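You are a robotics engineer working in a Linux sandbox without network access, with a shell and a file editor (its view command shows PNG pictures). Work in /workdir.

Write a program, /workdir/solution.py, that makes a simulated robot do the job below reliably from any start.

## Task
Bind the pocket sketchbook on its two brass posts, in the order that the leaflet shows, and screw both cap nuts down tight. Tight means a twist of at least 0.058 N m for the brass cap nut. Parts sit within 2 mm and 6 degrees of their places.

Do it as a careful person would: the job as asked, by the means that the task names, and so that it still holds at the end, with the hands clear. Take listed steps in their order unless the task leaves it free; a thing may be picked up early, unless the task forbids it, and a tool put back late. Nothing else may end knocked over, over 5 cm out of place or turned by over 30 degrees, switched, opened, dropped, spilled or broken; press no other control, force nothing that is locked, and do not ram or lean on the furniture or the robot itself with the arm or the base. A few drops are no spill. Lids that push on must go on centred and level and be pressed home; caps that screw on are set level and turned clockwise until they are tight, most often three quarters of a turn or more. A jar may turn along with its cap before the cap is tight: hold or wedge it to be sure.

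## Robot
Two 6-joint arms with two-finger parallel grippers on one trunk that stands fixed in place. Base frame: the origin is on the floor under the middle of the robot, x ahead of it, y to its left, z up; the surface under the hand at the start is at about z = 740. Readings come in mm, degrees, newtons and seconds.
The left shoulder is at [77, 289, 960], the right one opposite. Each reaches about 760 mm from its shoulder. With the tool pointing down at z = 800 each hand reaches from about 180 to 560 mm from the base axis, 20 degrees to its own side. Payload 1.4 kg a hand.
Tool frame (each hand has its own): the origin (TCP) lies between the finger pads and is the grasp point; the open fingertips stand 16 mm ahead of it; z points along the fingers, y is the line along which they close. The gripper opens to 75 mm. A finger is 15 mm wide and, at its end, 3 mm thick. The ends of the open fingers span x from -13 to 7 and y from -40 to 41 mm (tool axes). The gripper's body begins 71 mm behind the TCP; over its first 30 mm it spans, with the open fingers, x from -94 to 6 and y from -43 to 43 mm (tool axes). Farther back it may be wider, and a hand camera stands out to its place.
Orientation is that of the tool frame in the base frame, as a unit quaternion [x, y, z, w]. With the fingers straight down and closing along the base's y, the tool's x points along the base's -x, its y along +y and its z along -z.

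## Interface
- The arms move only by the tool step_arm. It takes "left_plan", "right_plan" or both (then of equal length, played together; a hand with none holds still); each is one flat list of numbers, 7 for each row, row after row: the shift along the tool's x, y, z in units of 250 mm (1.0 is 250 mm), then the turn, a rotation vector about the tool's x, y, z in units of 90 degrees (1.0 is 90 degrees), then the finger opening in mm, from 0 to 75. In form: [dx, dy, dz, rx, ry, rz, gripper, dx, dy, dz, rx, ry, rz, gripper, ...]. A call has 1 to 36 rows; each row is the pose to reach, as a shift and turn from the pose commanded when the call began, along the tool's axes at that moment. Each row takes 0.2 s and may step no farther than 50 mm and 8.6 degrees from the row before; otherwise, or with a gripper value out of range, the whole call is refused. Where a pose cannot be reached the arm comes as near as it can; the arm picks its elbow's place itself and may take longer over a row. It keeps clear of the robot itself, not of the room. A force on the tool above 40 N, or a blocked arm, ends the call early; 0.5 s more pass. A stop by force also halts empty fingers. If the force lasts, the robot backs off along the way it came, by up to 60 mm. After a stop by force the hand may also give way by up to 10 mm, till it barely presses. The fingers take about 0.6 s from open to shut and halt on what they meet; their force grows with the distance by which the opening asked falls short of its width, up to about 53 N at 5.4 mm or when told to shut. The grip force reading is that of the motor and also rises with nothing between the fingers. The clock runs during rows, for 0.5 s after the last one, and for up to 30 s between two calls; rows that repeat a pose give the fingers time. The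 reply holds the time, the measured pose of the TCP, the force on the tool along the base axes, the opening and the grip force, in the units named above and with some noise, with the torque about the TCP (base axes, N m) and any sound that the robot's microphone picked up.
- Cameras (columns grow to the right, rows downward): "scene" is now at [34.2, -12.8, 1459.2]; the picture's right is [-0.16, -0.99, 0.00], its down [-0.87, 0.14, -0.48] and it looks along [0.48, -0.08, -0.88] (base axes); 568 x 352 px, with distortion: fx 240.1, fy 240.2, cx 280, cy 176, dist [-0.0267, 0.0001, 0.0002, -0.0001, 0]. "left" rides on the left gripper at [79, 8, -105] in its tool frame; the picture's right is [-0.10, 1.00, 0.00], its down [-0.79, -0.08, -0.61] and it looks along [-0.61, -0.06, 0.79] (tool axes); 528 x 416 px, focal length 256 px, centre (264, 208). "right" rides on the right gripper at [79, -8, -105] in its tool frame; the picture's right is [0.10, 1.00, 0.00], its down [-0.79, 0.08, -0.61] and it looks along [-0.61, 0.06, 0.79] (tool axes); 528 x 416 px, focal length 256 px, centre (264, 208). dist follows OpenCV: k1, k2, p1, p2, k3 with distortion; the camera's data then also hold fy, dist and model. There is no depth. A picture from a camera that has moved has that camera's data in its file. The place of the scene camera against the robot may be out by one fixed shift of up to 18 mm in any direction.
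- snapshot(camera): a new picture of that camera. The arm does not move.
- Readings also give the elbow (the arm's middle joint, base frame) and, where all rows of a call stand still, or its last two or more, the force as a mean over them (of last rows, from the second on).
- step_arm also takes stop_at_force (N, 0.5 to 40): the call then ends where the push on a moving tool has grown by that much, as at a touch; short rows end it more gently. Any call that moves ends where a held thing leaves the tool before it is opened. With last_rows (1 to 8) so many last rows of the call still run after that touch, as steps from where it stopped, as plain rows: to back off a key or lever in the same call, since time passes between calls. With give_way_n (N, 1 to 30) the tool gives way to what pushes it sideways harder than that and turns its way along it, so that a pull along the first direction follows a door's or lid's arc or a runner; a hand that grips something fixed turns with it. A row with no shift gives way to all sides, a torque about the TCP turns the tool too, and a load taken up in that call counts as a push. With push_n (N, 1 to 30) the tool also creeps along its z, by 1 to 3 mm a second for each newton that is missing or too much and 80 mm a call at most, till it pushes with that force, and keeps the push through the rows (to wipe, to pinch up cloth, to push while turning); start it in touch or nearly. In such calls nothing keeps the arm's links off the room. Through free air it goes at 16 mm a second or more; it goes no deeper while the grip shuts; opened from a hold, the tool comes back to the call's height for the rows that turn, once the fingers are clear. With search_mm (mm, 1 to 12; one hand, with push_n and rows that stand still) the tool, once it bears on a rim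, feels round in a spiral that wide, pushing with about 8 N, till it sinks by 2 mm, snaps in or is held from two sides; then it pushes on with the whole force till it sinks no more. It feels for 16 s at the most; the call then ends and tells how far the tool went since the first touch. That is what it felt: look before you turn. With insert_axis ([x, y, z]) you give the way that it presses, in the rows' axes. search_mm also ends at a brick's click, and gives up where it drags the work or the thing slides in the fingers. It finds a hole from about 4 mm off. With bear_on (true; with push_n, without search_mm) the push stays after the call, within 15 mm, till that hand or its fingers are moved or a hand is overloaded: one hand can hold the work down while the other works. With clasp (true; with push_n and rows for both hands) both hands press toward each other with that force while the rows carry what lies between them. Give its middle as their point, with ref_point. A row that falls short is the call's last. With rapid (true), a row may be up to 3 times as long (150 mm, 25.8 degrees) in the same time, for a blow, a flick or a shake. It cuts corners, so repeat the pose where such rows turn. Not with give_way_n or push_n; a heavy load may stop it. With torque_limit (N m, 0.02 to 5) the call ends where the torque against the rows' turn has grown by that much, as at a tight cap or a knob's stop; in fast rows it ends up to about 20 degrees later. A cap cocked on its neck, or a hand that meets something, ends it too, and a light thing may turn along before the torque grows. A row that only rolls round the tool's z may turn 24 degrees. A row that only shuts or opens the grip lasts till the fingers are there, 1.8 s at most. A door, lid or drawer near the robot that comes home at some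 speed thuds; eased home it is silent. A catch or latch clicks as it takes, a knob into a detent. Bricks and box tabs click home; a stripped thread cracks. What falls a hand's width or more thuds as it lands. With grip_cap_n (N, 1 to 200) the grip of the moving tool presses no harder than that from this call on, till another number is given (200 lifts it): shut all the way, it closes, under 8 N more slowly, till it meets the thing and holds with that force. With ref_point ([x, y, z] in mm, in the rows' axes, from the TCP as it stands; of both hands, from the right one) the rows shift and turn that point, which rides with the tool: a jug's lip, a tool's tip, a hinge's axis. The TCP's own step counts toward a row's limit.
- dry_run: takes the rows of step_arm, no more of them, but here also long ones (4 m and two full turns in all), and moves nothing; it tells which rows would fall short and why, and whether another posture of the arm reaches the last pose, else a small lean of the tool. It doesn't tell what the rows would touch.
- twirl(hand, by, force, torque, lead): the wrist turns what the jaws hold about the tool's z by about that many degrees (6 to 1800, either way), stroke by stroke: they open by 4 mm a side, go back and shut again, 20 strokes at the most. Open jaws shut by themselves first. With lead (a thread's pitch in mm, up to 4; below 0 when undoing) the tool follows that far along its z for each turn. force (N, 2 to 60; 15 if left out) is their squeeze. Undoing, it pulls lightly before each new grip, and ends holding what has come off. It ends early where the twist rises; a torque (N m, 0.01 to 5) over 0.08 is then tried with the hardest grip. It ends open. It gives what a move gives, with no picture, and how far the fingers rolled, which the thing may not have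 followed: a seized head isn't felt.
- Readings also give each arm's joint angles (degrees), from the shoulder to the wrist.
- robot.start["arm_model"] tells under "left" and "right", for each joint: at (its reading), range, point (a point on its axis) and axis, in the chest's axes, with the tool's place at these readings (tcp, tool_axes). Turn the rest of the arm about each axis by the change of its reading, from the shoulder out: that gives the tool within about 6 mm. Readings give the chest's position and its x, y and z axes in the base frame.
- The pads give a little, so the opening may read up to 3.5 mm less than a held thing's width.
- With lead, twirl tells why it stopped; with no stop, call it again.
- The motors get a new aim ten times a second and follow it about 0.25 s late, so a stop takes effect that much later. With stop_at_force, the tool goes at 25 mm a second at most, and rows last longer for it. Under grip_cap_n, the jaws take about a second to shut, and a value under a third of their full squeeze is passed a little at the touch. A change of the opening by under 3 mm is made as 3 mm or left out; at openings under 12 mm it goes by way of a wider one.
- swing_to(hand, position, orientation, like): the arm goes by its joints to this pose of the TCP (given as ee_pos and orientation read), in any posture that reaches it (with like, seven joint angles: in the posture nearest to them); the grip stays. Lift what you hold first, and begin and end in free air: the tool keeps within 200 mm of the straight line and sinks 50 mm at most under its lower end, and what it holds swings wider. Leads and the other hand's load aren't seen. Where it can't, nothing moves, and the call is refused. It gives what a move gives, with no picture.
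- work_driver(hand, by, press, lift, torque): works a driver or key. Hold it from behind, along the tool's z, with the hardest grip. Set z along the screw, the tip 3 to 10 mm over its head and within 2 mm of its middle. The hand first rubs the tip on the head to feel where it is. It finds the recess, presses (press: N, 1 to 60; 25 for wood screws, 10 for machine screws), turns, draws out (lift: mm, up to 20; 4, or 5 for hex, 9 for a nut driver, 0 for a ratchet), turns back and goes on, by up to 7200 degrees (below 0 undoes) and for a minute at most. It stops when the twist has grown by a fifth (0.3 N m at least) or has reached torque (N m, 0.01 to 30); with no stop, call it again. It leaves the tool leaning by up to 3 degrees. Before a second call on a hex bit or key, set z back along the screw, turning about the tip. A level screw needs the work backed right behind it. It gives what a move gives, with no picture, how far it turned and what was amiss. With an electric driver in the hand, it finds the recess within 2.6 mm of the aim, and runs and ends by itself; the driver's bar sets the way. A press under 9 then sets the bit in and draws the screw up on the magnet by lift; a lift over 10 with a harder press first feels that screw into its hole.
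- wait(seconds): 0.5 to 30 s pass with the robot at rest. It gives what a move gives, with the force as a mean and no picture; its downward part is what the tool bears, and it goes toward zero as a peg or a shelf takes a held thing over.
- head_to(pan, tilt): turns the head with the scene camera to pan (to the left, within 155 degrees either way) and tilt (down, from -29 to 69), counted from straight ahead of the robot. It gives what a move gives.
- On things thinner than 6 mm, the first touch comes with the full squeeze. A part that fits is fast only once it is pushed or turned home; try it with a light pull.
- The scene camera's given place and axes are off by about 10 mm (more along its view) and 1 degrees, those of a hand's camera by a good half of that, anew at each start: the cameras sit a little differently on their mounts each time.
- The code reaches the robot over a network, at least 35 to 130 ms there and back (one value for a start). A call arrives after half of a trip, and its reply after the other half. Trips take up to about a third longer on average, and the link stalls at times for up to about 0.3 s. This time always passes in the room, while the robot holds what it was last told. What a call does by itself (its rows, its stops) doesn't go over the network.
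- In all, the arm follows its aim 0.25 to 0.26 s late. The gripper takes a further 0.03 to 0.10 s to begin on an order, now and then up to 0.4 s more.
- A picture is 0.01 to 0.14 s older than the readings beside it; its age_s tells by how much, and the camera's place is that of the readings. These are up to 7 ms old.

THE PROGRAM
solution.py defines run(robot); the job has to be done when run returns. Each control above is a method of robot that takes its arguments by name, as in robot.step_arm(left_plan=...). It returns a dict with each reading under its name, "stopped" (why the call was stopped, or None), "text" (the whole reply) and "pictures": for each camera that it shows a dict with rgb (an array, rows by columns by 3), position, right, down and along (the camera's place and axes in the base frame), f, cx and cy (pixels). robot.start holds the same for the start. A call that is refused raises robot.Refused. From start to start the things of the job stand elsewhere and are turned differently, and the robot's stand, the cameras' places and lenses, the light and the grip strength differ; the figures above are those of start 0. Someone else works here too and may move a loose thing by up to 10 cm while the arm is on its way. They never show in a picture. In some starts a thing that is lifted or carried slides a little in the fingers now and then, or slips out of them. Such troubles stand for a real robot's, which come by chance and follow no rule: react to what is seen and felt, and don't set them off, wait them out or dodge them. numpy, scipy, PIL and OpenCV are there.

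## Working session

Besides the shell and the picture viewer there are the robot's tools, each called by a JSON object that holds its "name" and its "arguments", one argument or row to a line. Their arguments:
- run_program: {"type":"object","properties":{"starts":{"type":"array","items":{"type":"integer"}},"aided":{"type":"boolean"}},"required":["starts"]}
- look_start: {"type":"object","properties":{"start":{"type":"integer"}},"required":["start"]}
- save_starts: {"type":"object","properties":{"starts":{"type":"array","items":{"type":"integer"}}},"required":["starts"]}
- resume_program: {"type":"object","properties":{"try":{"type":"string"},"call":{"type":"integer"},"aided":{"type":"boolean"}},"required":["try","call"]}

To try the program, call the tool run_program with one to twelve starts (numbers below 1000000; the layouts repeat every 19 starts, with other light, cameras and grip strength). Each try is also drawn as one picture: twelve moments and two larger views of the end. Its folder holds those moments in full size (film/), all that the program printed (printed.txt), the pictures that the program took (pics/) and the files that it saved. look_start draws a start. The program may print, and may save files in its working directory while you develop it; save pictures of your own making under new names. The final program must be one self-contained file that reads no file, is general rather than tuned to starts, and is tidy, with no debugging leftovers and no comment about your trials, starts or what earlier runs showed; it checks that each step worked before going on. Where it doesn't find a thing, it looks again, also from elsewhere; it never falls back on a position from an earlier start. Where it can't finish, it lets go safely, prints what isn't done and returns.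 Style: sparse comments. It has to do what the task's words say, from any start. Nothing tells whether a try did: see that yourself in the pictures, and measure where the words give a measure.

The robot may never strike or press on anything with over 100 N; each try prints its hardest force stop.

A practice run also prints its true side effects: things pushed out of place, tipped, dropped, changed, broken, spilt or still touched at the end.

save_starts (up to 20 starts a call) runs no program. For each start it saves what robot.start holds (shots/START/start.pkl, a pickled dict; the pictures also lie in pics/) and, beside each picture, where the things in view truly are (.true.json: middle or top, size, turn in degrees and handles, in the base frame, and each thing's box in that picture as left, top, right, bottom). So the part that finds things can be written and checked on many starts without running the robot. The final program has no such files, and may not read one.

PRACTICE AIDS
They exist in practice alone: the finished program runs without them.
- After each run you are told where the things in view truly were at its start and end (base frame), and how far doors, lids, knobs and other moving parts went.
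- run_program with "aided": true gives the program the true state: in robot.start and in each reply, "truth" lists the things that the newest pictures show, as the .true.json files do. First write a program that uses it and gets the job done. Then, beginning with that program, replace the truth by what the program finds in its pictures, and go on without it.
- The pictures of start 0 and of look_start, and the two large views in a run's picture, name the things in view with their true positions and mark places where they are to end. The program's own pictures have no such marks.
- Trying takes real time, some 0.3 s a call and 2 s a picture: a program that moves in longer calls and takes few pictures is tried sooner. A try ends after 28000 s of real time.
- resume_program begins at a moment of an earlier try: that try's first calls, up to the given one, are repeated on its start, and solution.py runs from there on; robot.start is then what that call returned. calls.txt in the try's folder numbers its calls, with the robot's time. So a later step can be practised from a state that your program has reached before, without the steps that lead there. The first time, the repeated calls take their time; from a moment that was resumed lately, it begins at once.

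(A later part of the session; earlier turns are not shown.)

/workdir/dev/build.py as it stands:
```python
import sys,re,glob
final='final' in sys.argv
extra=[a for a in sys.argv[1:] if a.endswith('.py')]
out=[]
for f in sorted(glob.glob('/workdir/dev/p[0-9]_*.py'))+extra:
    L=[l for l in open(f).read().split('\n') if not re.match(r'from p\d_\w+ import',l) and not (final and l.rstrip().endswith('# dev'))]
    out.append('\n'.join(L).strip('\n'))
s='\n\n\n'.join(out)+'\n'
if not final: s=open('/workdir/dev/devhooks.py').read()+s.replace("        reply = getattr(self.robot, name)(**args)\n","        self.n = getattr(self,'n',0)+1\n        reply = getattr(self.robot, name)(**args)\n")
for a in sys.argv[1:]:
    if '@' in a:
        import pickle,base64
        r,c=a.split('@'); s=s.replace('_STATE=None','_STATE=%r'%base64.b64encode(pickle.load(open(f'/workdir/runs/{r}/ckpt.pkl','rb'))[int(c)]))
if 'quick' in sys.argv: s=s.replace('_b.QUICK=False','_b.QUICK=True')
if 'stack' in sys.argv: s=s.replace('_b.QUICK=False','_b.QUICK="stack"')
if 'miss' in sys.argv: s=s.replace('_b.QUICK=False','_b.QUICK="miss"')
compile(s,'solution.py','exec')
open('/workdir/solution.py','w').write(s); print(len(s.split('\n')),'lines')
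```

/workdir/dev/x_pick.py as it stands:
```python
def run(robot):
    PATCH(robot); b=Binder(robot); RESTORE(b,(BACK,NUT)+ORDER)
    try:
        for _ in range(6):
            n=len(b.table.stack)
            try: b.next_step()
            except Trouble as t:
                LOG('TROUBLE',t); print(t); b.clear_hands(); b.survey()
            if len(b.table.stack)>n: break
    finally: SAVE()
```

```bash
cd /workdir && cat dev/p5_binder.py
```

```text
from p4_table import *  # dev
# ---------------------------------------------------------------- stacking

STATIONS = ((270, 320, 950, 0, 0), (350, 300, 950, 0, 16), (330, 40, 930, 0, 16), (260, 60, 950, 0, 0))
MORE_STATIONS = ((260, 400, 890, 10, -8), (430, 390, 890, 5, 16), (380, 240, 890, -15, 12), (400, 110, 890, -35, 20),
                 (260, 150, 890, -30, -8))
BOOK_PLACE = flat(350, 0, TABLE + BACK.thick, 10)
PLATE_FORCE, GRIP_PLACES = 32., (30, 50, 70, 90, 110, 135)
THREAD, SWAY = 8., 2 * np.sin(np.arange(19) * np.pi / 3)
PLAY = np.array([.5, .5, 0, 0, 0, 1.7])


def tip_drop(lean):
    """How far the fingertips reach under the TCP."""
    return max(FINGER[[0, 1, 4]] @ (np.sin(np.radians(lean)), 0, np.cos(np.radians(lean))))


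def grasp(plate, x, yaw, lean, below):
    """Tool pose in the plate's frame, with the fingertips this far below its underside."""
    return hand_pose(x, 0, tip_drop(lean) - plate.thick - below, yaw, lean)


class Stacker:
    def __init__(self, robot):
        self.link, self.table = Link(robot), Table()
        self.arms = [Arm(self.link, side) for side in ('left', 'right')]
        self.idle_steps, self.chance = 0, np.random.default_rng(0)

    def whim(self):
        """A random cost that grows while nothing is gained, so that a failed plan is not simply repeated."""
        return self.chance.random() * np.clip(self.idle_steps - 2, 0, 5)

    def other(self, arm):
        return self.arms[arm is self.arms[0]]

    def rise(self, arm):
        here = arm.pose()
        if here[2, 3] < CARRY - 5:
            arm.go(arm.reachable(shift(z=CARRY - here[2, 3]) @ here), 20, 10)

    def park(self, arm):
        home = hand_pose(230, arm.sign * 400, 930)
        if norm((home - arm.pose())[:3, 3]) > 20:
            self.rise(arm)
            arm.go(home, within=12)

    def travel(self, arm, goal, within=4.):
        """Go to a pose over the tops of the things, with the other arm out of the way."""
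        if norm((goal - self.other(arm).pose())[:2, 3]) < 330 and not self.other(arm).holding_down:
            self.park(self.other(arm))
        here = arm.pose()
        if norm((goal - here)[:2, 3]) > 25 or abs(wrap(yaw_of(goal) - yaw_of(here))) > 12:
            self.rise(arm)
            if goal[2, 3] < CARRY - 5:
                arm.go(arm.reachable(shift(z=CARRY - goal[2, 3]) @ goal), within=10)
        arm.go(goal, within=within)

    def survey(self):
        """Look the table over from above till every part is found, or at least the one needed next."""
        table = self.table
        table.seen, table.spots = [], []
        for stations in (STATIONS, MORE_STATIONS):
            for arm in self.arms:
                self.park(self.other(arm))
                arm.grip = 75.
                for x, y, z, yaw, lean in stations[::arm.sign]:
                    self.travel(arm, hand_pose(x, arm.sign * y, z, arm.sign * yaw, lean), 10)
                    view = arm.look()
                    if not arm.calibrated:
                        view = arm.calibrate(view)
                    if arm.calibrated:
                        table.absorb(arm, view)
            missing = table.resolve()
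            if table.resolve_nuts() and not missing and all(arm.calibrated for arm in self.arms):
                return
        if not table.boards or missing & set(table.loose()[:1]) or not all(arm.calibrated for arm in self.arms):
            raise Trouble('not all the parts were found')

    def see(self, arm, plate, radius):
        """Measure a plate in view, or the book's top for the back; gives its pose as this arm has to take it."""
        table, view = self.table, arm.look()
        if plate is BACK and len(table.stack) > 1:
            return self.find_book(arm, view, view.hidden, radius, 1.5) @ shift(z=TABLE + BACK.thick - table.height())
        guess = table.places[plate]
        quality, M, way = settle(view, plate, guess, radius)
        if quality < .9:
            found = [settle(view, plate, guess, radius, leaning=True)]
            found += spot(view, plate, apply(guess, (plate.mid, 0, 0)), 130, leaning=True)[:1] if quality < .75 else []
            quality, M, way = max([(quality, M, way)] + found, key=lambda f: f[0])
        NOTE(view, 'see', M=M, rows=plate.model)  # dev
        LOG('see', plate.name, quality, way, twist(inv(guess) @ view.pose @ M))  # dev
        if quality < .6:
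            raise Trouble(f'the {plate.name} is not where it was')
        if plate in table.loose()[:1]:
            M = self.find_posts(arm, view, plate, M)
        if quality > .75 and table.lies_flat(plate, view.pose @ M):
            arm.level_by(view, (M, table.rest(plate, view.pose @ M)))
        return table.put(plate, view.pose @ M)

    def find_posts(self, arm, view, plate, M):
        """If the posts stand through the plate at this camera-frame pose, note the book there and refine the pose."""
        table = self.table
        if norm((view.pose @ M - table.book())[:2, 3]) > 150:
            return M
        table.stack.append(plate)
        quality, N = self.fit_book(arm, view, view.hidden, levelled(view.pose @ M, table.height()), 14, 1.5)
        tips = apply(N, [(0, side * POST_Y, POST_TOP - table.height() - 2) for side in (1, -1)])
        table.stack.pop()
        LOG('posts?', quality, view.sample(yellowness(view), view.pixels(tips)))  # dev
        if quality < .8 or view.sample(yellowness(view), view.pixels(tips)).min() < .9:
            return M
        table.put(BACK, view.pose @ N)
        return N

    def check_load(self, arm, view, radius=0):
        """Measure how the load sits in the fingers."""
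        plate = arm.load
        if not arm.holds():
            raise Trouble(f'the {plate.name} has slipped out')
        if plate is NUT:
            return self.check_nut(arm, view, 2 if radius else .05)
        M, found = view.fit(arm.held, plate.model, 4, (2, 2, 2, 2, 3, 1))
        if radius or share(found) < .8:
            tries = [(M, found)]
            for pitch in (0, -6, 6, -14, 14):
                pivot = shift(*apply(inv(arm.held) @ inv(arm.eye), (0, 0, 10)))
                poses = [arm.held @ pivot @ turn(y=pitch + d) @ inv(pivot) @ shift(x)
                         for d in (-2, 2) for x in (-5, 0, 5)]
                tries.append(view.fit(view.align(poses, plate.model[::2], 10), plate.model, 4, (3, 3, 3, 3, 4, 1.5)))
                if share(tries[-1][1]) > .85:
                    break
            M, found = max(tries, key=lambda t: share(t[1]))
        NOTE(view, 'held', M=M, rows=plate.model, found=found)  # dev
        if radius or share(found) < .85 or norm(twist(inv(arm.held) @ M)) > .8: LOG('held', share(found), twist(inv(arm.held) @ M))  # dev
        if share(found) < .55:
            raise Trouble(f'the {plate.name} does not sit right in the fingers')
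        arm.held = M

    @staticmethod
    def check_nut(arm, view, play):
        starts = [arm.held @ shift(x) for x in (0, -2.5, 2.5)]
        fits = [view.fit(M, nut_outline, 3, (3, .3, play, .1, .1, .1), plain=3) for M in starts]
        M, found = max(fits, key=lambda f: np.nansum(f[1]) - norm((f[0] - arm.held)[:3, 3]))
        NOTE(view, 'held', M=M, rows=nut_outline(M), found=found)  # dev
        LOG('held nut', share(found), np.isfinite(found).sum(), (arm.eye @ M)[:3, 3], 'free', (arm.eye @ view.fit(M, nut_outline, 3, (9, .3, 9, .1, .1, .1), plain=3)[0])[:3, 3])  # dev
        if share(found) > .6:
            arm.held = M

    def pick(self, arm, plate, G):
        """Take a plate, or the book by its back, by the long edges; gives False if it lies elsewhere than planned."""
        table = self.table
        W = planned = table.places[plate]
        single = plate is not BACK or len(table.stack) == 1
        over = shift(z=0 if single else table.height() - W[2, 3])
        arm.grip = 75.
        for back, radius in ((75, 24), (30, 8)):
            self.travel(arm, arm.reachable(W @ over @ G @ shift(z=-back)))
            W = self.see(arm, plate, radius)
            moved = twist(inv(planned) @ W)
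            if norm(moved[:2]) > 30 or abs(moved[5]) > 10 or arm.access(W @ G) < -2:
                return False
        if plate is not BACK and table.over_posts(W) and self.seat(arm, plate, W):
            return False
        arm.go(W @ G @ shift(z=-12), 15, 3)
        arm.move(W @ G, 4)
        LOG('down', twist(inv(W @ G) @ arm.pose()), arm.read('wrist_force'))  # dev
        for gap in (10, 4):
            if (arm.pose() - W @ G)[2, 3] > 3:
                arm.fingers(plate.width + gap)
                arm.move(W @ G, 4)
                LOG('down', gap, twist(inv(W @ G) @ arm.pose()), arm.read('wrist_force'), arm.read('opening'), tilt_of(W))  # dev
        width = arm.fingers(0., PLATE_FORCE)
        LOG('width', width, arm.read('finger_force'))  # dev
        if abs(width - plate.width) > 4:
            raise Trouble(f'the fingers missed the {plate.name}')
        arm.load, arm.held = plate, inv(arm.pose() @ arm.eye) @ W
        arm.go(arm.reachable(shift(z=25 if single else 12) @ arm.pose()), 8, 8)
        if single:
            self.check_load(arm, arm.look(), 10)
        return True

    @staticmethod
    def let_go(arm, opening=75.):
        arm.fingers(opening)
        arm.load = None
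        arm.go(arm.reachable(arm.pose() @ shift(z=-45)), 10, 8)

    def set_down(self, arm, W):
        """Lay the load flat at this pose."""
        plate = arm.load
        G = arm.eye @ arm.held
        if plate is BACK and len(self.table.stack) > 1 and norm((arm.pose() @ G - W)[:2, 3]) < 200:
            arm.go(shift(z=14) @ W @ inv(G), 12)
        else:
            self.travel(arm, arm.reachable(shift(z=25) @ W @ inv(G)))
        if plate is not BACK or len(self.table.stack) == 1:
            self.check_load(arm, arm.look())
        G = arm.eye @ arm.held
        arm.move(shift(z=max(0, self.tips_below(arm) - 1.5)) @ W @ inv(G), 5)
        self.let_go(arm)
        self.table.places[plate] = W

    @staticmethod
    def tips_below(arm):
        """How far the fingertips reach under the load."""
        return -apply(inv(arm.eye @ arm.held), FINGER[[0, 4]])[:, 2].min() - arm.load.thick

    # Grips and places

    def blockage(self, plate, xs):
        """How far the things beside a plate stand above its lower edges, at these places along it."""
        relief = grown(self.table.relief(plate)[0], 4)
        beside, edge = (apply(self.table.places[plate], [[(x + dx, side * y, -plate.thick) for dx in (-8, 8)
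                                                          for side in (-1, 1)] for x in xs]) for y in (40, 27))
        return np.clip((under(relief, beside) - edge[..., 2]).max(1), 0, 8)

    def grips(self, plate, xs, yaws, leans):
        """The workable grips on a plate where it lies: (cost, arm, tool pose in the plate's frame)."""
        W = self.table.places[plate]
        below = 3.5 if W[2, 3] - plate.thick > RIBS - 2 else 1.
        if self.table.lies_on_another(plate):
            below = (3 - plate.thick) / 2
        out = []
        for x, blocked in zip(xs, self.blockage(plate, xs)):
            for yaw in yaws:
                for lean in leans:
                    G = grasp(plate, x, yaw, lean, below)
                    for arm in self.arms:
                        room = arm.access(W @ G)
                        if room > 2:
                            out.append((blocked + 3 * ramp(room, 12, 2) + abs(lean - 6) / 8 + self.whim(), arm, G))
        return sorted(out, key=lambda g: g[0])

    def threading_room(self, arm, W, G):
        return min(arm.room(W @ G), arm.room(self.table.book() @ shift(z=POST_TOP + 12 - self.table.height()) @ G))

    def free_places(self, plate):
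        """Level poses with flat, empty ground under the plate and the fingers."""
        relief, known = self.table.relief(plate)
        high, low = grown(relief, 12), -grown(-relief, 4)
        ground = np.array([(x, y, 0) for x in np.linspace(-80, 90, 15) for y in np.linspace(-36, 36, 7)])
        middles = np.array([(x, y, 0) for x in range(220, 600, 15) for y in range(-480, 481, 15)], float)
        middles = middles[under(known, middles) > 0]
        out = []
        for yaw in range(-180, 180, 10):
            points = middles[:, None] + ground @ rot((0, 0, yaw)).T
            z = under(high, points).max(1)
            free = (z <= BOARD) & (z == under(low, points).min(1)) & under(known, points).all(1)
            out += [flat(x, y, floor + plate.thick, yaw) @ shift(-plate.mid)
                    for (x, y, _), floor in zip(middles[free], z[free])]
        return out

    def relocate(self, plate, badness, gain=0.):
        """Lay a plate down in the best place that one grip allows; gives False if none is better by this much."""
        bare = plate is not BACK or len(self.table.stack) == 1
        balance = 50 if plate is BACK and bare else plate.mid
        grips = self.grips(plate, GRIP_PLACES, (0, 180), range(-26, 31, 8) if bare else (-4, 6, 16))
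        grips = [(cost + abs(G[0, 3] - balance) / 20, arm, G) for cost, arm, G in grips]
        grips = sorted(grips, key=lambda g: g[0])[:40]
        limit, best = badness(self.table.places[plate]) - gain, (np.inf,)
        for bad, W in sorted(((badness(W), W) for W in self.free_places(plate)), key=lambda p: p[0]):
            for cost, arm, G in grips:
                if bad >= limit or bad + cost >= best[0]:
                    break
                if arm.access(W @ G) > 5:
                    best = bad + cost, arm, G, W
        if len(best) == 1:
            return False
        _, arm, G, W = best
        LOG('relocate', plate.name, best[0], arm.side, G[0, 3], twist(G @ DOWN)[3:], 'to', W[:3, 3], yaw_of(W))  # dev
        if self.pick(arm, plate, G):
            self.set_down(arm, W)
            self.see(arm, plate, 16)
        return True

    @staticmethod
    def book_badness(W):
        miss = twist(inv(BOOK_PLACE) @ W)
        return norm(miss[:2]) / 10 + abs(miss[5]) / 3

    def turning_badness(self, W):
        """How ill a plate at this pose can be taken from the side of its holes."""
        room = max(arm.room(W @ hand_pose(30, 0, 8, 0, 12)) for arm in self.arms)
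        return max(0, 22 - room) / 2 + norm(W[:2, 3] - (380, 0)) / 400

    # Threading

    def look_at_book(self, arm):
        """A picture, and its mask of all that hides the book."""
        view = arm.look()
        hidden = view.hidden.copy()
        if arm.load:
            self.check_load(arm, view)
            view.cover(hidden, apply(arm.held, arm.load.box), 2)
        return view, hidden

    def hide_nuts(self, view, M, hidden):
        hidden = hidden.copy()
        for side in self.table.turns:
            view.cover(hidden, apply(M, self.table.nut(side) + NUT_SHAPE), 3)
        return hidden

    def fit_book(self, arm, view, hidden, guess, radius, tilt):
        """Fit the top of the stack and its posts or nuts near a world pose: (quality, camera-frame pose)."""
        table = self.table
        top = table.stack[-1]
        outline = top.outline[top.outline[:, 0] < (100 if self.other(arm).holding_down else 200)]
        guess = inv(view.pose) @ guess
        nearest = np.clip(inv(guess)[0, 3], -HOLE_IN, outline[:, 0].max())
        marks = np.vstack([outline[abs(outline[:, 0] - nearest) < 80][::2], table.heads(guess), table.end_edges(guess)])
        weight = .3 if table.turns else .4 * ramp(POST_TOP - table.height(), 0, 20)
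        tries = []
        for yaw in (0, -4, 4, -8, 8):
            poses = [guess @ shift(nearest, 0, z) @ turn(z=yaw) @ shift(-nearest) for z in (-6, -3, 0, 3, 6)]
            M = view.align(poses, marks, radius, hidden)
            rows = outline[view.sees(view.trace(M, outline)[0], self.hide_nuts(view, M, 0 * hidden))]
            M, found = view.fit(M, lambda N: np.vstack([rows, table.heads(N)]), 4, (4, 4, 4, tilt, tilt, 3),
                                hidden=hidden, plain=3)
            edges, tips = np.split(found, [len(rows)])
            tries.append(((1 - weight) * share(edges) + weight * share(tips if np.isfinite(tips).any() else edges), M))
            tries[-1] += (np.vstack([rows, table.heads(M)]), found, share(edges), share(tips))  # dev
            if tries[-1][0] > (.88 if radius > 10 else .8):
                break
        _t = max(tries, key=lambda t: t[0]); NOTE(view, 'book', M=_t[1], rows=_t[2], found=_t[3])  # dev
        LOG('book', _t[0], _t[4], _t[5], len(tries), twist(inv(guess) @ _t[1])); tries = [t[:2] for t in tries]  # dev
        return max(tries, key=lambda t: t[0])

    def find_book(self, arm, view, hidden, radius, tilt=.25):
        """Measure the book; gives the pose of its top as this arm has to take it."""
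        table, top = self.table, self.table.stack[-1]
        fits = [self.fit_book(arm, view, hidden, table.book(), radius, tilt)]
        if fits[0][0] < .72:
            fits.append(self.fit_book(arm, view, hidden, table.book(), 60, tilt))
        if max(f[0] for f in fits) < .72:
            view.hidden = hidden
            for _, W in candidates(view, top, apply(table.book(), (top.mid, 0, 0)), 130)[:2]:
                W = W if W[:3, 0] @ table.book()[:3, 0] > 0 else top.reversed(W)
                fits.append(self.fit_book(arm, view, hidden, W, 14, tilt))
        quality, M = max(fits, key=lambda f: f[0])
        if quality < .65:
            raise Trouble('the book is not where it was')
        if quality > .75:
            arm.level_by(view, (M, table.height()))
        return table.put(top, view.pose @ M)

    def lowerings(self, arm, place, aside, nudges):
        """Bring the load over the post tips, to this place in the book's frame, and down on them, again and again.
        Yields the load's height over the tips, and the tool's pose as a function of that height."""
        table, load = self.table, arm.load
        top, height = table.stack[-1], POST_TOP - table.height()
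        book, seat, nudge = table.book(), np.eye(4), 0

        def goal(gap):
            return book @ place @ shift(nudge, 0, height + gap + load.thick)

        def over(gap, x=0):
            return goal(gap) @ shift(x) @ inv(arm.eye @ arm.held)

        def track():
            nonlocal book
            view, hidden = self.look_at_book(arm)
            M = inv(view.pose) @ book @ seat
            hidden = hide_posts(view, M, height, self.hide_nuts(view, M, hidden))
            spread = (1.2, 1.5, .5, .15, .15, .5)
            fits = [view.fit(M, top.outline, 4, spread, hidden=hidden, plain=3)]
            if share(fits[0][1]) < .92:
                fits += [view.fit(M @ shift(*d), top.outline, 4, spread, hidden=hidden, plain=3)
                         for d in ((0, -2.5), (0, 2.5), (-1.5, -2), (1.5, -2), (-1.5, 2), (1.5, 2))]
            M, found = max(fits, key=lambda f: np.nansum(f[1]) - 2 * np.sum(f[1] == 0))
            NOTE(view, 'top', M=M, rows=top.outline, found=found)  # dev
            _d = twist(inv(book @ seat) @ view.pose @ M)[[0, 1, 2, 5]]  # dev
            book = view.pose @ M @ inv(seat)
            LOG('track', share(found), int(np.isfinite(found).sum()), _d, 'E', twist(inv(goal(0)) @ view.pose @ arm.held), arm.read('wrist_force'))  # dev
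            return twist(inv(goal(0)) @ view.pose @ arm.held)

        tilt = 1.5 if height > 25 else .25
        self.travel(arm, arm.reachable(over(45, aside / 2)))
        book = self.find_book(arm, *self.look_at_book(arm), 30, tilt)
        for nudge in nudges:
            arm.stroke(over(8 if aside else 15, aside))
            view, hidden = self.look_at_book(arm)
            book = self.find_book(arm, view, hidden, 8, tilt)
            M = inv(view.pose) @ book
            hidden = self.hide_nuts(view, M, hidden)
            behind = hide_posts(view, M, height, hidden.copy())
            T = view.fit(M, top.outline, 2.5, (1, 1, .2, .1, .1, 1), hidden=behind, plain=3)[0]
            P = view.fit(T, posts(height), 2.5, (.4, .4, .05, .05, .05, 1.2), hidden=hidden, plain=3)[0]
            seat = untwist(np.clip(twist(inv(P) @ T), -PLAY, PLAY))
            book = view.pose @ T @ inv(seat)
            for k in range(6):
                arm.stroke(over(4.5))
                miss = track()
                centred = norm(miss[:2]) + .3 * abs(miss[5]) < (1.2 if k else .5)
                if centred and abs(miss[2] - 4.5) < 2 and norm(miss[3:5]) < 1.5:
                    break
            arm.plunge(over(4.5), 10.5)
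            gap = track()[2]
            table.put(top, book)
            yield gap, over
            arm.stroke(over(8))
        raise Trouble(f'the {load.name} does not go on')

    def thread(self, arm):
        """Lower the held plate over both posts, swaying it past the ledge under their threads, and let it go."""
        table, plate = self.table, arm.load
        over = next(over for gap, over in self.lowerings(arm, np.eye(4), 15, (0, 0, .7, -.7, 0)) if gap < -2.5)
        rest = max(self.tips_below(arm), 0) + 3 - (POST_TOP - table.height())
        deep = max(rest, -THREAD - 5)
        for _ in range(4 if deep < -THREAD - 2 else 0):
            arm.follow([over(gap, x) for gap, x in zip(np.linspace(-5, deep, len(SWAY)), SWAY)], 0.)
            LOG('sway', plate.name, deep, (arm.pose() - over(deep))[:3, 3], arm.read('wrist_force'))  # dev
            if (arm.pose() - over(deep))[2, 3] < 2:
                arm.move(over(min(rest + 3, deep)), 3)
                break
        LOG('release', self.tips_below(arm), rest, (arm.pose() - over(rest))[:3, 3], arm.read('wrist_force'))  # dev
        table.places[plate] = table.book() @ shift(z=plate.thick)
        self.let_go(arm)
        W = self.see(arm, plate, 16)
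        if table.over_posts(W):
            self.seat(arm, plate, W)

    def seat(self, arm, plate, W):
        """Add a plate that lies over the posts to the stack, rubbing it down if it hangs; tells whether it is down."""
        table = self.table
        ledge = POST_TOP - THREAD - table.height()
        for rubs in range(4):
            rise = W[2, 3] - plate.thick - table.height()
            LOG('seat', plate.name, rubs, rise, twist(W @ inv(levelled(W)))[3:])  # dev
            if rise < -5.5:
                raise Trouble(f'the top of the book is not the {plate.name}')
            if rise < np.clip(ledge / 2, 2, 7) and (rubs or ledge > 8):
                table.stack.append(plate)
                table.unseen.clear()
                del table.places[plate]
                table.put(plate, W)
                return True
            if rubs == 3 or rise > ledge + 5:
                return False
            self.rub(arm, levelled(W) @ shift(10), np.c_[1.5 * SWAY, 0 * SWAY, np.linspace(2, -5, len(SWAY))])
            W = self.see(arm, plate, 16)

    def rub(self, arm, W, moves):
        """Set the shut fingers on the origin of a level frame, take them through these shifts, and come back."""
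        lookout = arm.pose()
        lean = max((4, 12, 19, 26), key=lambda a: min(arm.room(W @ hand_pose(0, 0, 16, 0, a)), 15) - a / 10)
        touch = hand_pose(0, 0, tip_drop(lean), 0, lean)
        arm.fingers(0.)
        self.travel(arm, W @ shift(z=6) @ touch, 3)
        arm.follow([W @ shift(*move) @ touch for move in moves], 0.)
        LOG('rub', lean, (arm.pose() - W @ shift(*moves[-1]) @ touch)[:3, 3], arm.read('wrist_force'))  # dev
        self.travel(arm, lookout)
        arm.fingers(75.)

    def slide(self, plate):
        """Drag a plate that cannot be gripped toward even, open ground."""
        table = self.table
        X = table.middle(plate)
        arm = min(self.arms, key=lambda arm: norm(X - arm.base))
        arm.grip = 75.
        self.travel(arm, arm.reachable(hand_pose(*X, arm.azimuth(X), 12) @ shift(z=-75)))
        W = self.see(arm, plate, 24)
        touch = flat(*apply(W, (plate.mid, 0, 0)), arm.azimuth(X))
        relief, known = table.relief(plate)
        underside = apply(W, plate.face - plate.thick * UP)
        around = apply(W, plate.face * (1, 2.3, 1))

        def badness(move):
            d = touch[:3, :3] @ move
            wall = max(np.max(under(relief, underside + t * d) - underside[:, 2]) for t in (.3, .6, 1))
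            ground = under(relief, around + d)
            room = arm.room(shift(*d) @ touch @ hand_pose(0, 0, 16, 0, 19))
            return (np.mean(ground - ground.min()) + np.clip(wall - 2, 0, 6) + norm(d) / 40 + self.whim() / 2
                    + 20 * np.mean(under(known, underside + d) == 0) + 10 * ramp(room, 6, 0))

        move = min((r * rot((0, 0, a))[:, 0] for a in range(0, 360, 20) for r in (25, 45, 70)), key=badness)
        end = apply(touch, move)
        sink = np.clip(touch[2, 3] - plate.thick - under(relief, end), 0, 10)
        LOG('slide', plate.name, arm.side, touch[:3, 3], tilt_of(W), 'by', touch[:3, :3] @ move, sink, badness(move))  # dev
        press = np.linspace(2 * UP, -7 * UP, 5)
        self.rub(arm, touch, np.vstack([press, press[-1] + np.linspace(0, move - sink * UP, int(norm(move) / 4))]))
        table.places[plate] = shift(*end - touch[:3, 3] - sink * UP) @ W
        self.see(arm, plate, 24)

    def stack_next(self):
        """One step toward the next layer."""
        plate = self.table.loose()[0]
        if self.book_badness(self.table.places[BACK]) > 6 and self.relocate(BACK, self.book_badness, 3):
            return
        W, blocked = self.table.places[plate], self.blockage(plate, GRIP_PLACES)
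        grips = [g for g in self.grips(plate, (30,), (0,), (12, 19, 26)) if self.threading_room(g[1], W, g[2]) > 4]
        hemmed_in = blocked.min() > 5 or tilt_of(W) > 28
        LOG('next', plate.name, blocked, tilt_of(W), len(grips), self.table.lies_on_another(plate))  # dev
        if hemmed_in != (self.whim() > 2):
            self.slide(plate)
        elif grips and blocked[0] < blocked.min() + 5:
            _, arm, G = grips[0]
            if self.pick(arm, plate, G):
                self.thread(arm)
        elif not self.relocate(plate, self.turning_badness, -3):
            self.slide(plate)
```

```bash
cd /workdir && cat dev/p4_table.py && sed -n 330,438p dev/p6_nuts.py
```

```text
from p3_arm import *  # dev
# ---------------------------------------------------------------- what lies where

BOARD_SIZE, BOARD_LEAD, RIB_X, CELL = (300., 250.), 33., 48., 4.


def corners(M, x0, x1, half):
    return apply(M, [(x0, -half, 0), (x1, -half, 0), (x1, half, 0), (x0, half, 0)])[:, :2]


class Table:
    """World poses of the plates, places of the loose nuts, and how far the nut on each post has been turned."""

    def __init__(self):
        self.stack, self.places, self.nuts = [BACK], {}, []
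        self.boards, self.ribs, self.known = [], [], []
        self.seen, self.spots, self.no_nuts, self.unseen = [], [], [], set()
        self.turns, self.tight = {}, set()

    def height(self):
        return TABLE + sum(plate.thick for plate in self.stack)

    def book(self):
        return levelled(self.places[BACK], self.height())

    def bare(self):
        return [side for side in (1, -1) if side not in self.turns]

    def nut(self, side):
        """Where the nut on a post should be by now, in the book's frame."""
        sunk = np.inf if side in self.tight else PITCH * self.turns[side] / 360
        return np.array([0, side * POST_Y, max(NUT_START - sunk, NUT_HALF)])

    def heads(self, M):
        """Outline of what stands over the book at this camera-frame pose: bare posts and nuts."""
        nuts = [nut_outline(M @ shift(*X)) + np.r_[X, [0] * 6] for X in map(self.nut, self.turns)]
        return np.vstack([posts(POST_TOP - self.height(), self.bare())(M)] + nuts)

    def end_edges(self, M):
        """The lower edges of the layers at the end of the book that faces a camera."""
        rows, eye, z = [np.zeros((0, 9))], inv(M)[0, 3], 0
        for plate in self.stack[::-1]:
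            z -= plate.thick
            rows += [line((x, -24, z), (x, 24, z), (out, 0, 0), 6)
                     for x, out in ((-HOLE_IN, -1), (plate.end, 1)) if out * (eye - x) > 30]
        return np.vstack(rows)

    def loose(self):
        return [plate for plate in ORDER if plate not in self.stack]

    def middle(self, plate):
        return apply(self.places[plate], (plate.mid, 0, 0))

    def floor(self, X, margin=0.):
        on_board = any((abs(apply(inv(B), X)[:2]) < np.array(BOARD_SIZE) / 2 + margin).all() for B in self.boards)
        return BOARD if on_board else TABLE

    def rest(self, plate, W):
        """Height of the face of a plate that lies flat at this pose."""
        X = apply(W, (plate.mid, 0, 0))
        if plate is self.stack[-1]:
            return self.height()
        if not self.boards or any(norm((X - M[:3, 3])[:2]) < 30 for M in self.ribs) and X[2] - plate.thick > RIBS - 7:
            return RIBS + plate.thick
        return self.floor(X) + plate.thick

    def lies_flat(self, plate, W):
        X = apply(W, (plate.mid, 0, 0))
        on_book = plate is not BACK and norm((X - self.middle(BACK))[:2]) < 50
        return tilt_of(W) < 4.5 and abs(X[2] - self.rest(plate, W)) < 7 and not on_book

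    def outline(self, plate):
        return corners(self.places[plate], -HOLE_IN, plate.box[:, 0].max(), plate.width / 2).astype(np.float32)

    def lies_on_another(self, plate):
        """Whether a plate overlaps another by much, or may hide one that was not found."""
        return plate is not BACK and any(
            other in self.unseen or cv2.intersectConvexConvex(self.outline(plate), self.outline(other))[0] > 2500
            for other in self.places if other is not plate)

    def over_posts(self, W):
        miss = twist(inv(self.book()) @ W)
        return norm(miss[:2]) < 8 and abs(miss[5]) < 12

    def absorb(self, arm, view):
        """Note all that a picture from high up shows."""
        centre = view.on_level((view.centre[0], view.centre[1] - 70), RIBS)[:2]
        wanted = self.loose()[:1] if self.boards else []
        searches = [(plate, (*centre, RIBS + plate.thick - 6 * bool(self.boards)), 270) for plate in self.loose()]
        searches += [(plate, apply(self.book(), (BACK.mid, 0, 15)), 90) for plate in wanted]
        searches.append((self.stack[-1], (*centre, self.height()), 270))
        found = [(quality * (.3 + .7 * looks_like(plate, view, M)), plate, M, way, quality)
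                 for plate, *where in searches
                 for quality, M, way in spot(view, plate, *where, bool(self.boards), plate in wanted)]
        sure = [(plate, M) for score, plate, M, _, quality in found
                if quality > .88 and score > .6 and norm(M[:3, 3]) < 480]
        if sure and not self.boards:
            arm.level_by(view, *[(M, self.rest(plate, view.pose @ M)) for plate, M in sure])
            self.match_arms(arm, view, [M for plate, M in sure if plate is BACK])
        for score, plate, M, way, _ in found:
            NOTE(view, 'seen', M=M, rows=plate.model)  # dev
            weight = score / (1 + (norm(apply(M, (plate.mid, 0, 0))) / 450) ** 4)
            if self.boards and plate in self.loose():
                weight *= .2 + .8 * ramp(np.nan_to_num(end_marks(view, plate, M), nan=.6), .5, .85)
            self.seen.append(SimpleNamespace(plate=plate, pose=view.pose @ M, weight=weight, way=way, arm=arm,
                                             middle=apply(view.pose @ M, (plate.mid, 0, 0))))
        self.spots += [(score / (1 + (norm(X - view.pose[:3, 3]) / 520) ** 4), X, len(self.spots))
                       for score, X in brass_spots(view)]

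    def match_arms(self, arm, view, backs):
        """Shift this arm's readings so that it sees the back where the other arm saw it."""
        theirs = [s for s in self.seen if s.plate is BACK and s.arm is not arm and s.weight > .4]
        if theirs and backs and not arm.skew.any() and not theirs[0].arm.skew.any():
            ours = apply(view.pose @ backs[0], (BACK.mid, 0, 0))
            gap = (max(theirs, key=lambda s: s.weight).middle - ours) * (1, 1, 0)
            LOG('skew', arm.side, gap)  # dev
            if norm(gap) < 60:
                arm.skew, view.pose = gap, shift(*gap) @ view.pose

    def resolve(self):
        """Share the sightings out among the plates; gives those that were not found."""
        plates, groups = self.stack[-1:] + self.loose(), []
        for s in sorted(self.seen, key=lambda s: -s.weight):
            group = min(groups, key=lambda g: norm((g[0].middle - s.middle)[:2]), default=None)
            if group and norm((group[0].middle - s.middle)[:2]) < 45:
                group.append(s)
            elif abs(s.middle[2] - RIBS) < 45 and abs(s.middle[1]) < 560 and s.middle[0] < 680:
                groups.append([s])
        votes = np.array([[sum(s.weight for s in group if s.plate is plate) for plate in plates]
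                          for group in groups]).reshape(-1, len(plates))
        merit = votes / (votes.max(1, keepdims=True) + .3)
        for i, group in enumerate(groups):
            merit[i] *= [self.likelihood(plate, group[0].middle, groups) for plate in plates]
        missing = set(plates)
        for i, j in zip(*linear_sum_assignment(-merit)):
            if merit[i, j] > .25:
                plate = plates[j]
                LOG('  found', plate.name, groups[i][0].middle.round(), merit[i, j])  # dev
                members = [s for s in groups[i] if s.plate is plate]
                W = members[0].pose
                if sum(s.weight * s.way * (s.pose[:3, 0] @ W[:3, 0]) for s in members) < 0:
                    W = plate.reversed(W)
                self.put(plate, W)
                missing.remove(plate)
        if not missing and not self.boards:
            self.lay_boards()
        self.unseen = missing - set(self.stack)
        return missing

    def likelihood(self, plate, X, groups):
        """At first the loose plates lie side by side; later a plate is near the boards, most likely where it was."""
        if self.boards:
            moved = norm((X - self.middle(BACK if plate in self.stack else plate))[:2])
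            near = ramp(moved, 190, 130) if plate in self.stack else ramp(self.inside(X), -150, -30)
            return near * (1.5 if moved < 30 else 1)
        beside = any((abs(abs(g[0].middle - X)[:2] - (0, 85)) < (55, 25)).all() for g in groups)
        return 1 if plate is BACK or beside else .4

    def inside(self, X):
        return cv2.pointPolygonTest(self.known, tuple(X[:2]), True)

    def put(self, plate, W):
        """Note a plate's pose; a layer of the book stays the way round that it was."""
        if plate in self.stack[1:] and W[:3, 0] @ self.places[BACK][:3, 0] < 0:
            W = plate.reversed(W)
        if plate in self.stack:
            self.places[BACK] = levelled(W, TABLE + BACK.thick)
        elif self.boards and not self.lies_flat(plate, W):
            self.places[plate] = W
        else:
            self.places[plate] = levelled(W, self.rest(plate, W))
        return W

    def lay_boards(self):
        """The parts lie side by side toward the far end of their two boards."""
        plates = sorted(ORDER, key=lambda plate: self.middle(plate)[1])
        for three in (plates[:3], plates[3:]):
            yaw = np.median([wrap(2 * yaw_of(self.places[plate])) / 2 for plate in three])
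            M = flat(*np.median([self.middle(plate) for plate in three], 0)[:2], BOARD, yaw)
            self.boards.append(M @ shift(-BOARD_LEAD))
            self.ribs += [M @ shift(y=y) for y in (-85, 0, 85)]
            self.known.append(corners(self.boards[-1], -BOARD_SIZE[0] / 2, BOARD_SIZE[0] / 2, BOARD_SIZE[1] / 2))
        self.known.append(corners(self.places[BACK], -HOLE_IN, BACK.end, BACK.width / 2))
        self.known = cv2.convexHull(np.vstack(self.known).astype(np.float32))

    def resolve_nuts(self):
        """List the likely places of loose nuts; tells whether enough of them showed clearly."""
        groups = []
        for score, X, source in sorted(self.spots, key=lambda s: -s[0]):
            group = next((g for g in groups if norm(g[1] - X) < 45 and source not in g[2]), None)
            if group:
                group[0] += score ** 3 / 2
                group[2].append(source)
            else:
                groups.append([score ** 3, X, [source]])
        for group in groups:
            X = group[1]
            if self.boards:
                group[0] *= ramp(self.inside(X), -170, -60) * ramp(X[0] - max(B[0, 3] for B in self.boards), 200, 130)
            if any((abs(abs(apply(inv(M), X)[:2]) - (RIB_X, 0)) < (16, 32)).all() for M in self.ribs):
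                group[0] *= .3
            group[0] *= .4 ** sum(norm((X - P)[:2]) < 30 for P in self.no_nuts)
            for plate, W in self.places.items():
                if (abs(apply(inv(W), X)[:2] - (plate.mid, 0)) < (plate.length / 2, plate.width / 2)).all():
                    group[0] *= .1
        groups.sort(key=lambda g: -g[0])
        LOG('nuts', *['%.2f@%d,%d' % (g[0], *g[1][:2]) for g in groups[:6]])  # dev
        self.nuts = [np.r_[X[:2], self.floor(X) + NUT_HALF] for score, X, _ in groups[:5] if score > .05]
        return sum(score > .3 for score, _, _ in groups) >= len(self.bare())

    def relief(self, ignored):
        """Height map of everything but one thing, and the map of the ground known to be table."""
        z, known = np.full((400, 400), TABLE, np.float32), np.zeros((400, 400), np.uint8)
        shapes = [(corners(B, -BOARD_SIZE[0] / 2, BOARD_SIZE[0] / 2, BOARD_SIZE[1] / 2), BOARD) for B in self.boards]
        shapes += [(corners(M, -60, 60, 20), RIBS) for M in self.ribs]
        shapes += [(self.outline(plate), self.height() + 12 * (not self.loose()) if plate is BACK else W[2, 3])
                   for plate, W in self.places.items() if plate is not ignored]
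        shapes += [(corners(self.book(), -8, 8, POST_Y + 8), POST_TOP + 9)] * (ignored is not BACK)
        shapes += [(corners(shift(*X), -9, 9, 9), X[2] + NUT_R)
                   for X in self.nuts[:len(self.bare())] if X is not ignored]
        for shape, height in sorted(shapes, key=lambda item: item[1]):
            cv2.fillConvexPoly(z, cells(shape), height)
        cv2.fillConvexPoly(known, cells(self.known), 1)
        return z, grown(known, 12)


def cells(points):
    return ((np.asarray(points)[..., :2] + (400, 800)) / CELL).round().astype(np.int32)


def grown(grid, margin):
    return cv2.dilate(grid, round_kernel(margin / CELL))


def under(grid, points):
    at = np.clip(cells(points), 0, 399)
    return grid[at[..., 1], at[..., 0]]

    def clamp(self, holder):
        """Square the layers and hold the book by its far end."""
        book, holder.grip = self.table.book(), 75.
        for back, radius in ((90, 30), (50, 8)):
            self.travel(holder, holder.reachable(book @ HOLD @ shift(z=-back)))
            book = self.find_book(holder, *self.look_at_book(holder), radius, 1.5)
        holder.go(book @ HOLD @ shift(z=-12), 15, 3)
        holder.move(book @ HOLD, 4)
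        width = holder.fingers(0., HOLD_FORCE)
        LOG('clamp', width, twist(inv(book @ HOLD) @ holder.pose()), holder.read('wrist_force'))  # dev
        if abs(width - COVER.width + .5) > 2.5:
            raise Trouble('the layers could not be squared')
        holder.holding_down = True

    def tighten(self):
        """One step toward two tight nuts."""
        table = self.table
        badness, arm, heading = self.roles(table.places[BACK])
        if badness > 14:
            if not self.relocate(BACK, lambda W: self.roles(W)[0], 1):
                raise Trouble('there is no place to hold the book')
            return
        holder = self.other(arm)
        self.park(arm)
        self.clamp(holder)
        for side in {1, -1} - table.tight:
            self.screw_down(arm, side, heading)
        self.park(arm)
        holder.holding_down = False
        self.let_go(holder)

    def next_step(self):
        if self.table.loose():
            self.stack_next()
        elif self.table.bare():
            self.cap_next()
        else:
            self.tighten()

    def lay_aside(self, arm):
        """Lay the load down in a free place or, failing that, straight below."""
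        try:
            self.rise(arm)
            if arm.load is NUT:
                _, P, yaw = self.nut_places(arm, arm.pose()[:3, 3], 0)
                if P is None:
                    raise Trouble('there is no place for the nut')
                self.put_nut(arm, P, yaw, 0, 0)
            else:
                G, here = inv(arm.eye @ arm.held), arm.pose() @ arm.eye @ arm.held
                places = sorted(self.free_places(arm.load), key=lambda W: norm(twist(inv(here) @ W)))
                self.set_down(arm, next((W for W in places if arm.access(W @ G) > 5), self.table.places[arm.load]))
        except Trouble:
            if arm.holds():
                arm.move(shift(z=TABLE + 16 - arm.pose()[2, 3]) @ arm.pose(), 5, stop_at_force=6)

    def clear_hands(self):
        """Lay down what is held, let go, and take both arms out of the way."""
        for arm in sorted(self.arms, key=lambda arm: arm.holding_down):
            if arm.holds():
                self.lay_aside(arm)
            elif arm.load is BACK:
                self.table.put(BACK, arm.pose() @ arm.eye @ arm.held)
            arm.load, arm.holding_down = None, False
            if arm.grip == 0:
                self.let_go(arm, min(arm.read('opening') + 14, 75.))
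            self.park(arm)

    def progress(self):
        return len(self.table.stack) + len(self.table.turns) + len(self.table.tight)

    def missing(self):
        table = self.table
        return [f'the {plate.name} is not on the posts' for plate in table.loose()] + (
            [f'{2 - len(table.tight)} of the 2 nuts not tight'] if len(table.tight) < 2 else [])

    def work(self):
        """Go on step by step, with a new look at everything after each trouble, till done or stuck."""
        lost, best = True, 0
        if RESTORE(self, (BACK, NUT) + ORDER): lost = False  # dev
        while self.missing() and self.idle_steps < PATIENCE:
            try:
                if lost:
                    self.clear_hands()
                    self.survey()
                    lost = False
                CKPT(self)  # dev
                if QUICK == 'miss' and not self.table.bare() or QUICK == 'stack' and not self.table.loose() or self.link.now['time'] > (1700 if QUICK else 2800): break  # dev
                self.next_step()
            except (Trouble, self.link.robot.Refused, ValueError, cv2.error) as trouble:
                print(f'Taking a new look, as {trouble}.')
                LOG('TROUBLE', trouble); TRACE()  # dev
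                lost = True
            except Exception: SAVE(); raise  # dev
            self.idle_steps = 0 if self.progress() > best else self.idle_steps + 1
            best = max(best, self.progress())


def run(robot):
    PATCH(robot)  # dev
    binder = Binder(robot)
    binder.work()
    SAVE()  # dev
    try:
        binder.clear_hands()
    except (Trouble, robot.Refused) as trouble:
        print(f'The hands could not be cleared: {trouble}.')
    print('Not done: ' + '; '.join(binder.missing()) + '.' if binder.missing() else 'The sketchbook is bound.')
```

```bash
cd /workdir && cat dev/devhooks.py && cat dev/lg.sh && cat dev/rec.py && python3 dev/build.py dev/x_pick.py 042_start4@111
```

```text
import pickle as _pk, builtins as _b
import numpy as _np
_np.set_printoptions(suppress=True,linewidth=220,precision=2)
_REC=[]; _P=['']; _F=[None]
def LOG(*a):
    if _F[0] is None: _F[0]=open('log.txt','w') if _STATE is not False and '__file__' in globals() and 'solution' in __file__ else __import__('sys').stdout
    print(_P[0],*[round(float(x),2) if isinstance(x,(float,_np.floating)) else x for x in a],flush=True,file=_F[0])
def REC(arm,view):
    import cv2
    _REC.append(dict(side=arm.side,jpg=cv2.imencode('.png',view.rgb.astype('uint8'))[1],f=view.f,centre=view.centre,given=view.given,pose=view.pose,tool=view.tool,eye=arm.eye,hidden=_np.packbits(view.hidden),opening=arm.read('opening'),notes=[]))
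    view.n=len(_REC)-1
    _P[0]='p%d c%d'%(view.n,getattr(arm.link,'n',0))
def NOTE(view,tag,**k):
    if hasattr(view,'n') and view.n<len(_REC): _REC[view.n]['notes'].append((tag,k))
_CK={}; _STATE=None; _b.QUICK=False
def _enc(job):
    t=job.table; nm=lambda p:p and getattr(p,'name',p)
    T={k:v for k,v in vars(t).items() if k not in('seen','spots','nut','unseen')}
    T['stack']=[p.name for p in t.stack]; T['places']={p.name:W for p,W in t.places.items()}
    A=[{k:(nm(v) if k=='load' else v) for k,v in vars(a).items() if k!='link'} for a in job.arms]
    J={k:v for k,v in vars(job).items() if k not in('link','table','arms','_rng')}
    return _pk.dumps((T,A,J,job.link.n))
def CKPT(job):
    _CK[job.link.n]=_enc(job); LOG('CKPT',job.link.n,'t',job.link.now['time'],__import__('time').strftime('%H:%M:%S'))
def RESTORE(job,plates):
    if not _STATE: return False
    import base64
    T,A,J,n=_pk.loads(base64.b64decode(_STATE)); P={p.name:p for p in plates}
    T['stack']=[P[k] for k in T['stack']]; T['places']={P[k]:W for k,W in T['places'].items()}
    T['nuts']=[N[:3,3] if N.ndim==2 else N for N in T['nuts']]
    vars(job.table).update(T); vars(job).update(J); job.link.n=n
    for a,d in zip(job.arms,A):
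        d['load']=P.get(d['load'],d['load']); vars(a).update(d)
    return True
def SAVE():
    _pk.dump(_REC,open('rec.pkl','wb')); _pk.dump(_CK,open('ckpt.pkl','wb'))
_b.CKPT,_b.RESTORE=CKPT,RESTORE
_b.LOG,_b.REC,_b.NOTE,_b.SAVE=LOG,REC,NOTE,SAVE
def PATCH(robot):
    P=robot.start.setdefault('pictures',{})
    for s in('left','right'):
        P.setdefault(s,dict(rgb=_np.zeros((8,8,3),'uint8'),f=1,cx=0,cy=0,right=[1,0,0],down=[0,1,0],along=[0,0,1],position=[0,0,0]))
_b.PATCH=PATCH

def TRUTH(job):
    return [(t['centre'],t['yaw'],t['tilt']) for t in job.link.now.get('truth',[]) if 'nut' in t['name'] and t['centre'][2]>770]
def TRACE():
    import traceback
    LOG(' < '.join(f'{f.name}' for f in traceback.extract_tb(__import__('sys').exc_info()[2])[::-1]))
_b.TRUTH,_b.TRACE=TRUTH,TRACE
#!/bin/bash
# lg.sh run from to : log lines of pictures from..to
awk -v a=$2 -v b=$3 '{n=substr($1,2)+0} n>=a && n<=b' /workdir/runs/$1/log.txt | grep -vE "${4:-  level}" | sed 's/  */ /g' | cut -c1-170
import sys; sys.path.insert(0,'/workdir/dev')
import devhooks,pickle,glob,importlib,os
for _f in sorted(glob.glob('/workdir/dev/p[0-9]_*.py')): globals().update({k:v for k,v in vars(importlib.import_module(os.path.basename(_f)[:-3])).items() if not k.startswith('__')})
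from mont import mont
def load(run):
    d=f'/workdir/runs/{run}'
    return pickle.load(open(d+'/rec.pkl','rb'))
def mkview(r):
    g=r['given']; rgb=cv2.imdecode(r['jpg'],1)
    v=View(dict(rgb=rgb,f=r['f'],cx=r['centre'][0]+.5,cy=r['centre'][1]+.5,right=g[:3,0],down=g[:3,1],along=g[:3,2],position=g[:3,3]),r['pose'])
    v.hidden=np.unpackbits(r['hidden']).reshape(rgb.shape[:2]).copy(); v.tool=r['tool']; v.eye=r['eye']; v.notes=r['notes']
    return v
def draw(v,items=(),box=None,z=1,gamma=1,mask=False):
    x0,y0,x1,y1=box or (0,0,528,416)
    im=((v.rgb/255)**gamma*255).astype(np.uint8)
    if mask: im[cv2.morphologyEx(v.hidden,cv2.MORPH_GRADIENT,np.ones((2,2),np.uint8))>0]=(0,0,255)
    im=cv2.resize(im[y0:y1,x0:x1],None,fx=z,fy=z,interpolation=cv2.INTER_CUBIC)
    for it in items:
        M,model=it[:2]; found=it[2] if len(it)>2 else None
        rows=model(M) if callable(model) else model
        uv=v.pixels(apply(M,rows[:,:3]))
        for i,u in enumerate(uv):
            c=(255,0,255) if found is None else (0,255,0) if found[i]==1 else (255,0,0) if found[i]==0 else None
            if c: cv2.circle(im,tuple((((u-[x0,y0]+.5)*z-.5)*4).round().astype(int).tolist()),3 if z>2 else 2,c,-1,cv2.LINE_AA,2)
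    return im
if __name__=='__main__':
    R=load(sys.argv[1]); cols=int(sys.argv[2]); z=float(sys.argv[3]); a=sys.argv[4:]
    box=None
    if ',' in a[0]: box=[int(k) for k in a[0].split(',')]; a=a[1:]
    idx=[j for k in a for j in (range(int(k.split('-')[0]),int(k.split('-')[1])+1) if '-' in k else [int(k)])]
    ims=[]
    for i in idx:
        v=mkview(R[i]); ims.append(draw(v,[(k['M'],k['rows'],k.get('found')) for t,k in v.notes if 'rows' in k],box,z,.8))
    mont(ims,cols,1,idx)
2071 lines
```

{"name": "resume_program", "arguments": {
  "try": "042_start4",
  "call": 111
}}

```text
start 4: the program ran to its end; ended at 434 s after 87 calls; force stops 0; side effects: none; picture: runs/043_start4/film.png
truly, at the start (base frame, mm): sketchbook back middle [476.0, 36.0, 762.0], turned 174.0 degrees; black page block middle [431.0, -365.0, 759.0], turned 0.0 degrees; orange divider middle [452.0, 285.0, 756.0], turned 8.0 degrees; kraft page block middle [435.0, 368.0, 759.0], turned 8.0 degrees; pink divider middle [436.0, -280.0, 756.0], turned 0.0 degrees; white page block middle [434.0, -195.0, 759.0], turned -180.0 degrees; painted cover middle [459.0, 200.0, 757.0], turned 8.0 degrees; brass cap nut middle [311.0, 159.0, 752.0], turned -22.0 degrees; brass cap nut middle [318.0, -376.0, 752.0], turned -60.0 degrees; cover board middle [418.0, 280.0, 747.0], turned -82.0 degrees; pages board middle [402.0, -280.0, 747.0], turned -90.0 degrees
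truly, at the end (base frame, mm): sketchbook back middle [413.0, 9.0, 762.0], turned 10.0 degrees; black page block middle [411.0, 8.0, 748.0], turned 9.0 degrees; orange divider middle [452.0, 285.0, 756.0], turned 8.0 degrees; pink divider middle [432.0, -290.0, 756.0], turned -5.0 degrees; white page block middle [434.0, -195.0, 759.0], turned -179.0 degrees; painted cover middle [459.0, 200.0, 757.0], turned 8.0 degrees; brass cap nut middle [311.0, 159.0, 752.0], turned -22.0 degrees; brass cap nut middle [318.0, -376.0, 752.0], turned -60.0 degrees; pages board middle [402.0, -280.0, 747.0], turned -90.0 degrees; cover board middle [418.0, 280.0, 747.0], turned -82.0 degrees; binding leaflet middle [747.0, 45.0, 873.0], turned -87.0 degrees
```

```bash
cd /workdir && dev/lg.sh 043_start4 0 200 | grep -vE "track|book |held" | head -70
```

```text
 next black page block [8. 8. 8. 8. 8. 8.] 30.72 3 False
p0 c114 see black page block 0.87 0.03 [ 2.25 1.47 16.09 -2.95 6.08 -1.11]
p0 c114 slide black page block right [ 487.89 -222.65 754.66] 27.41 by [-14.75 -42.51 0. ] 0.0 12.0
p0 c114 rub 4 [15.17 13.18 6.07] [2.6, 1.5, 3.6]
p1 c125 see black page block 0.97 0.85 [-2.97 37.6 -8.04 -1.44 -0.15 0.52]
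p1 c125 next black page block [8. 8. 8. 8. 8. 0.8] 25.97 3 False
p1 c125 relocate black page block 4.4 right 135.0 [ 0. -6. 0.] to [363.53 -86.72 748. ] 10.0
p2 c128 see black page block 1.0 0.35 [ 1.03 -0.78 -2.73 0.26 -0.65 -0.05]
p3 c130 see black page block 1.0 0.22 [-0.37 1.73 -0.91 -0.04 0.02 0.15]
p3 c130 down [ -1.4 -1.27 -10.97 -0.03 -0.34 0.66] [-1.1, -0.9, 3.4]
p3 c130 down 10 [-2.46 -0.68 -7.32 0.53 -0.31 0.06] [-4.2, -1.2, 4.4] 63.6 26.17
p3 c130 down 4 [-2.95 -0.8 -6.12 0.16 -0.65 -0. ] [-2.9, -1.7, 3.0] 57.4 26.17
p3 c130 width 52.9 30.3
p6 c149 see black page block 1.0 0.35 [ 1.13 0.59 -0.48 -0.14 -0.26 0.05]
p6 c149 posts? 0.86 [0.42 0.01]
p6 c149 next black page block [0. 0. 0. 0. 0. 0.] 0.0 6 False
p7 c153 see black page block 1.0 0.9 [-0.08 -7. 0.51 -0.05 -0.01 1.44]
p7 c153 posts? 0.66 [0.04 0.06]
p8 c155 see black page block 1.0 0.93 [ 1.94 1.04 0.62 -0.06 0.01 0.23]
p8 c155 posts? 0.68 [0.1 0.12]
p8 c155 down [ 0.17 0.22 -1.94 0.11 -0.04 0.33] [-3.2, 3.2, 2.3]
p8 c155 width 53.2 30.4
p22 c191 sway black page block -13.0 [ 1.64 -0.58 3.25] [-1.9, 0.1, 0.6]
p22 c191 sway black page block -13.0 [ 1.54 -0.48 4.56] [0.5, 0.6, 0.5]
p22 c191 sway black page block -13.0 [ 2.04 -0.38 4.35] [-0.8, 0.3, 0.7]
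p22 c191 sway black page block -13.0 [0.54 0.12 2.96] [-1.3, 0.4, 0.4]
p22 c191 release -1.09 -38.0 [ 0.58 0.17 27.96] [-1.3, 0.4, 0.4]
p23 c198 see black page block 0.99 0.8 [-0.62 -0.73 0.5 0.14 0.25 0.02]
p23 c198 posts? 0.96 [1.43 1.66]
p23 c198 seat black page block 0 0.61 [ 0.43 0.38 -0. ]
```

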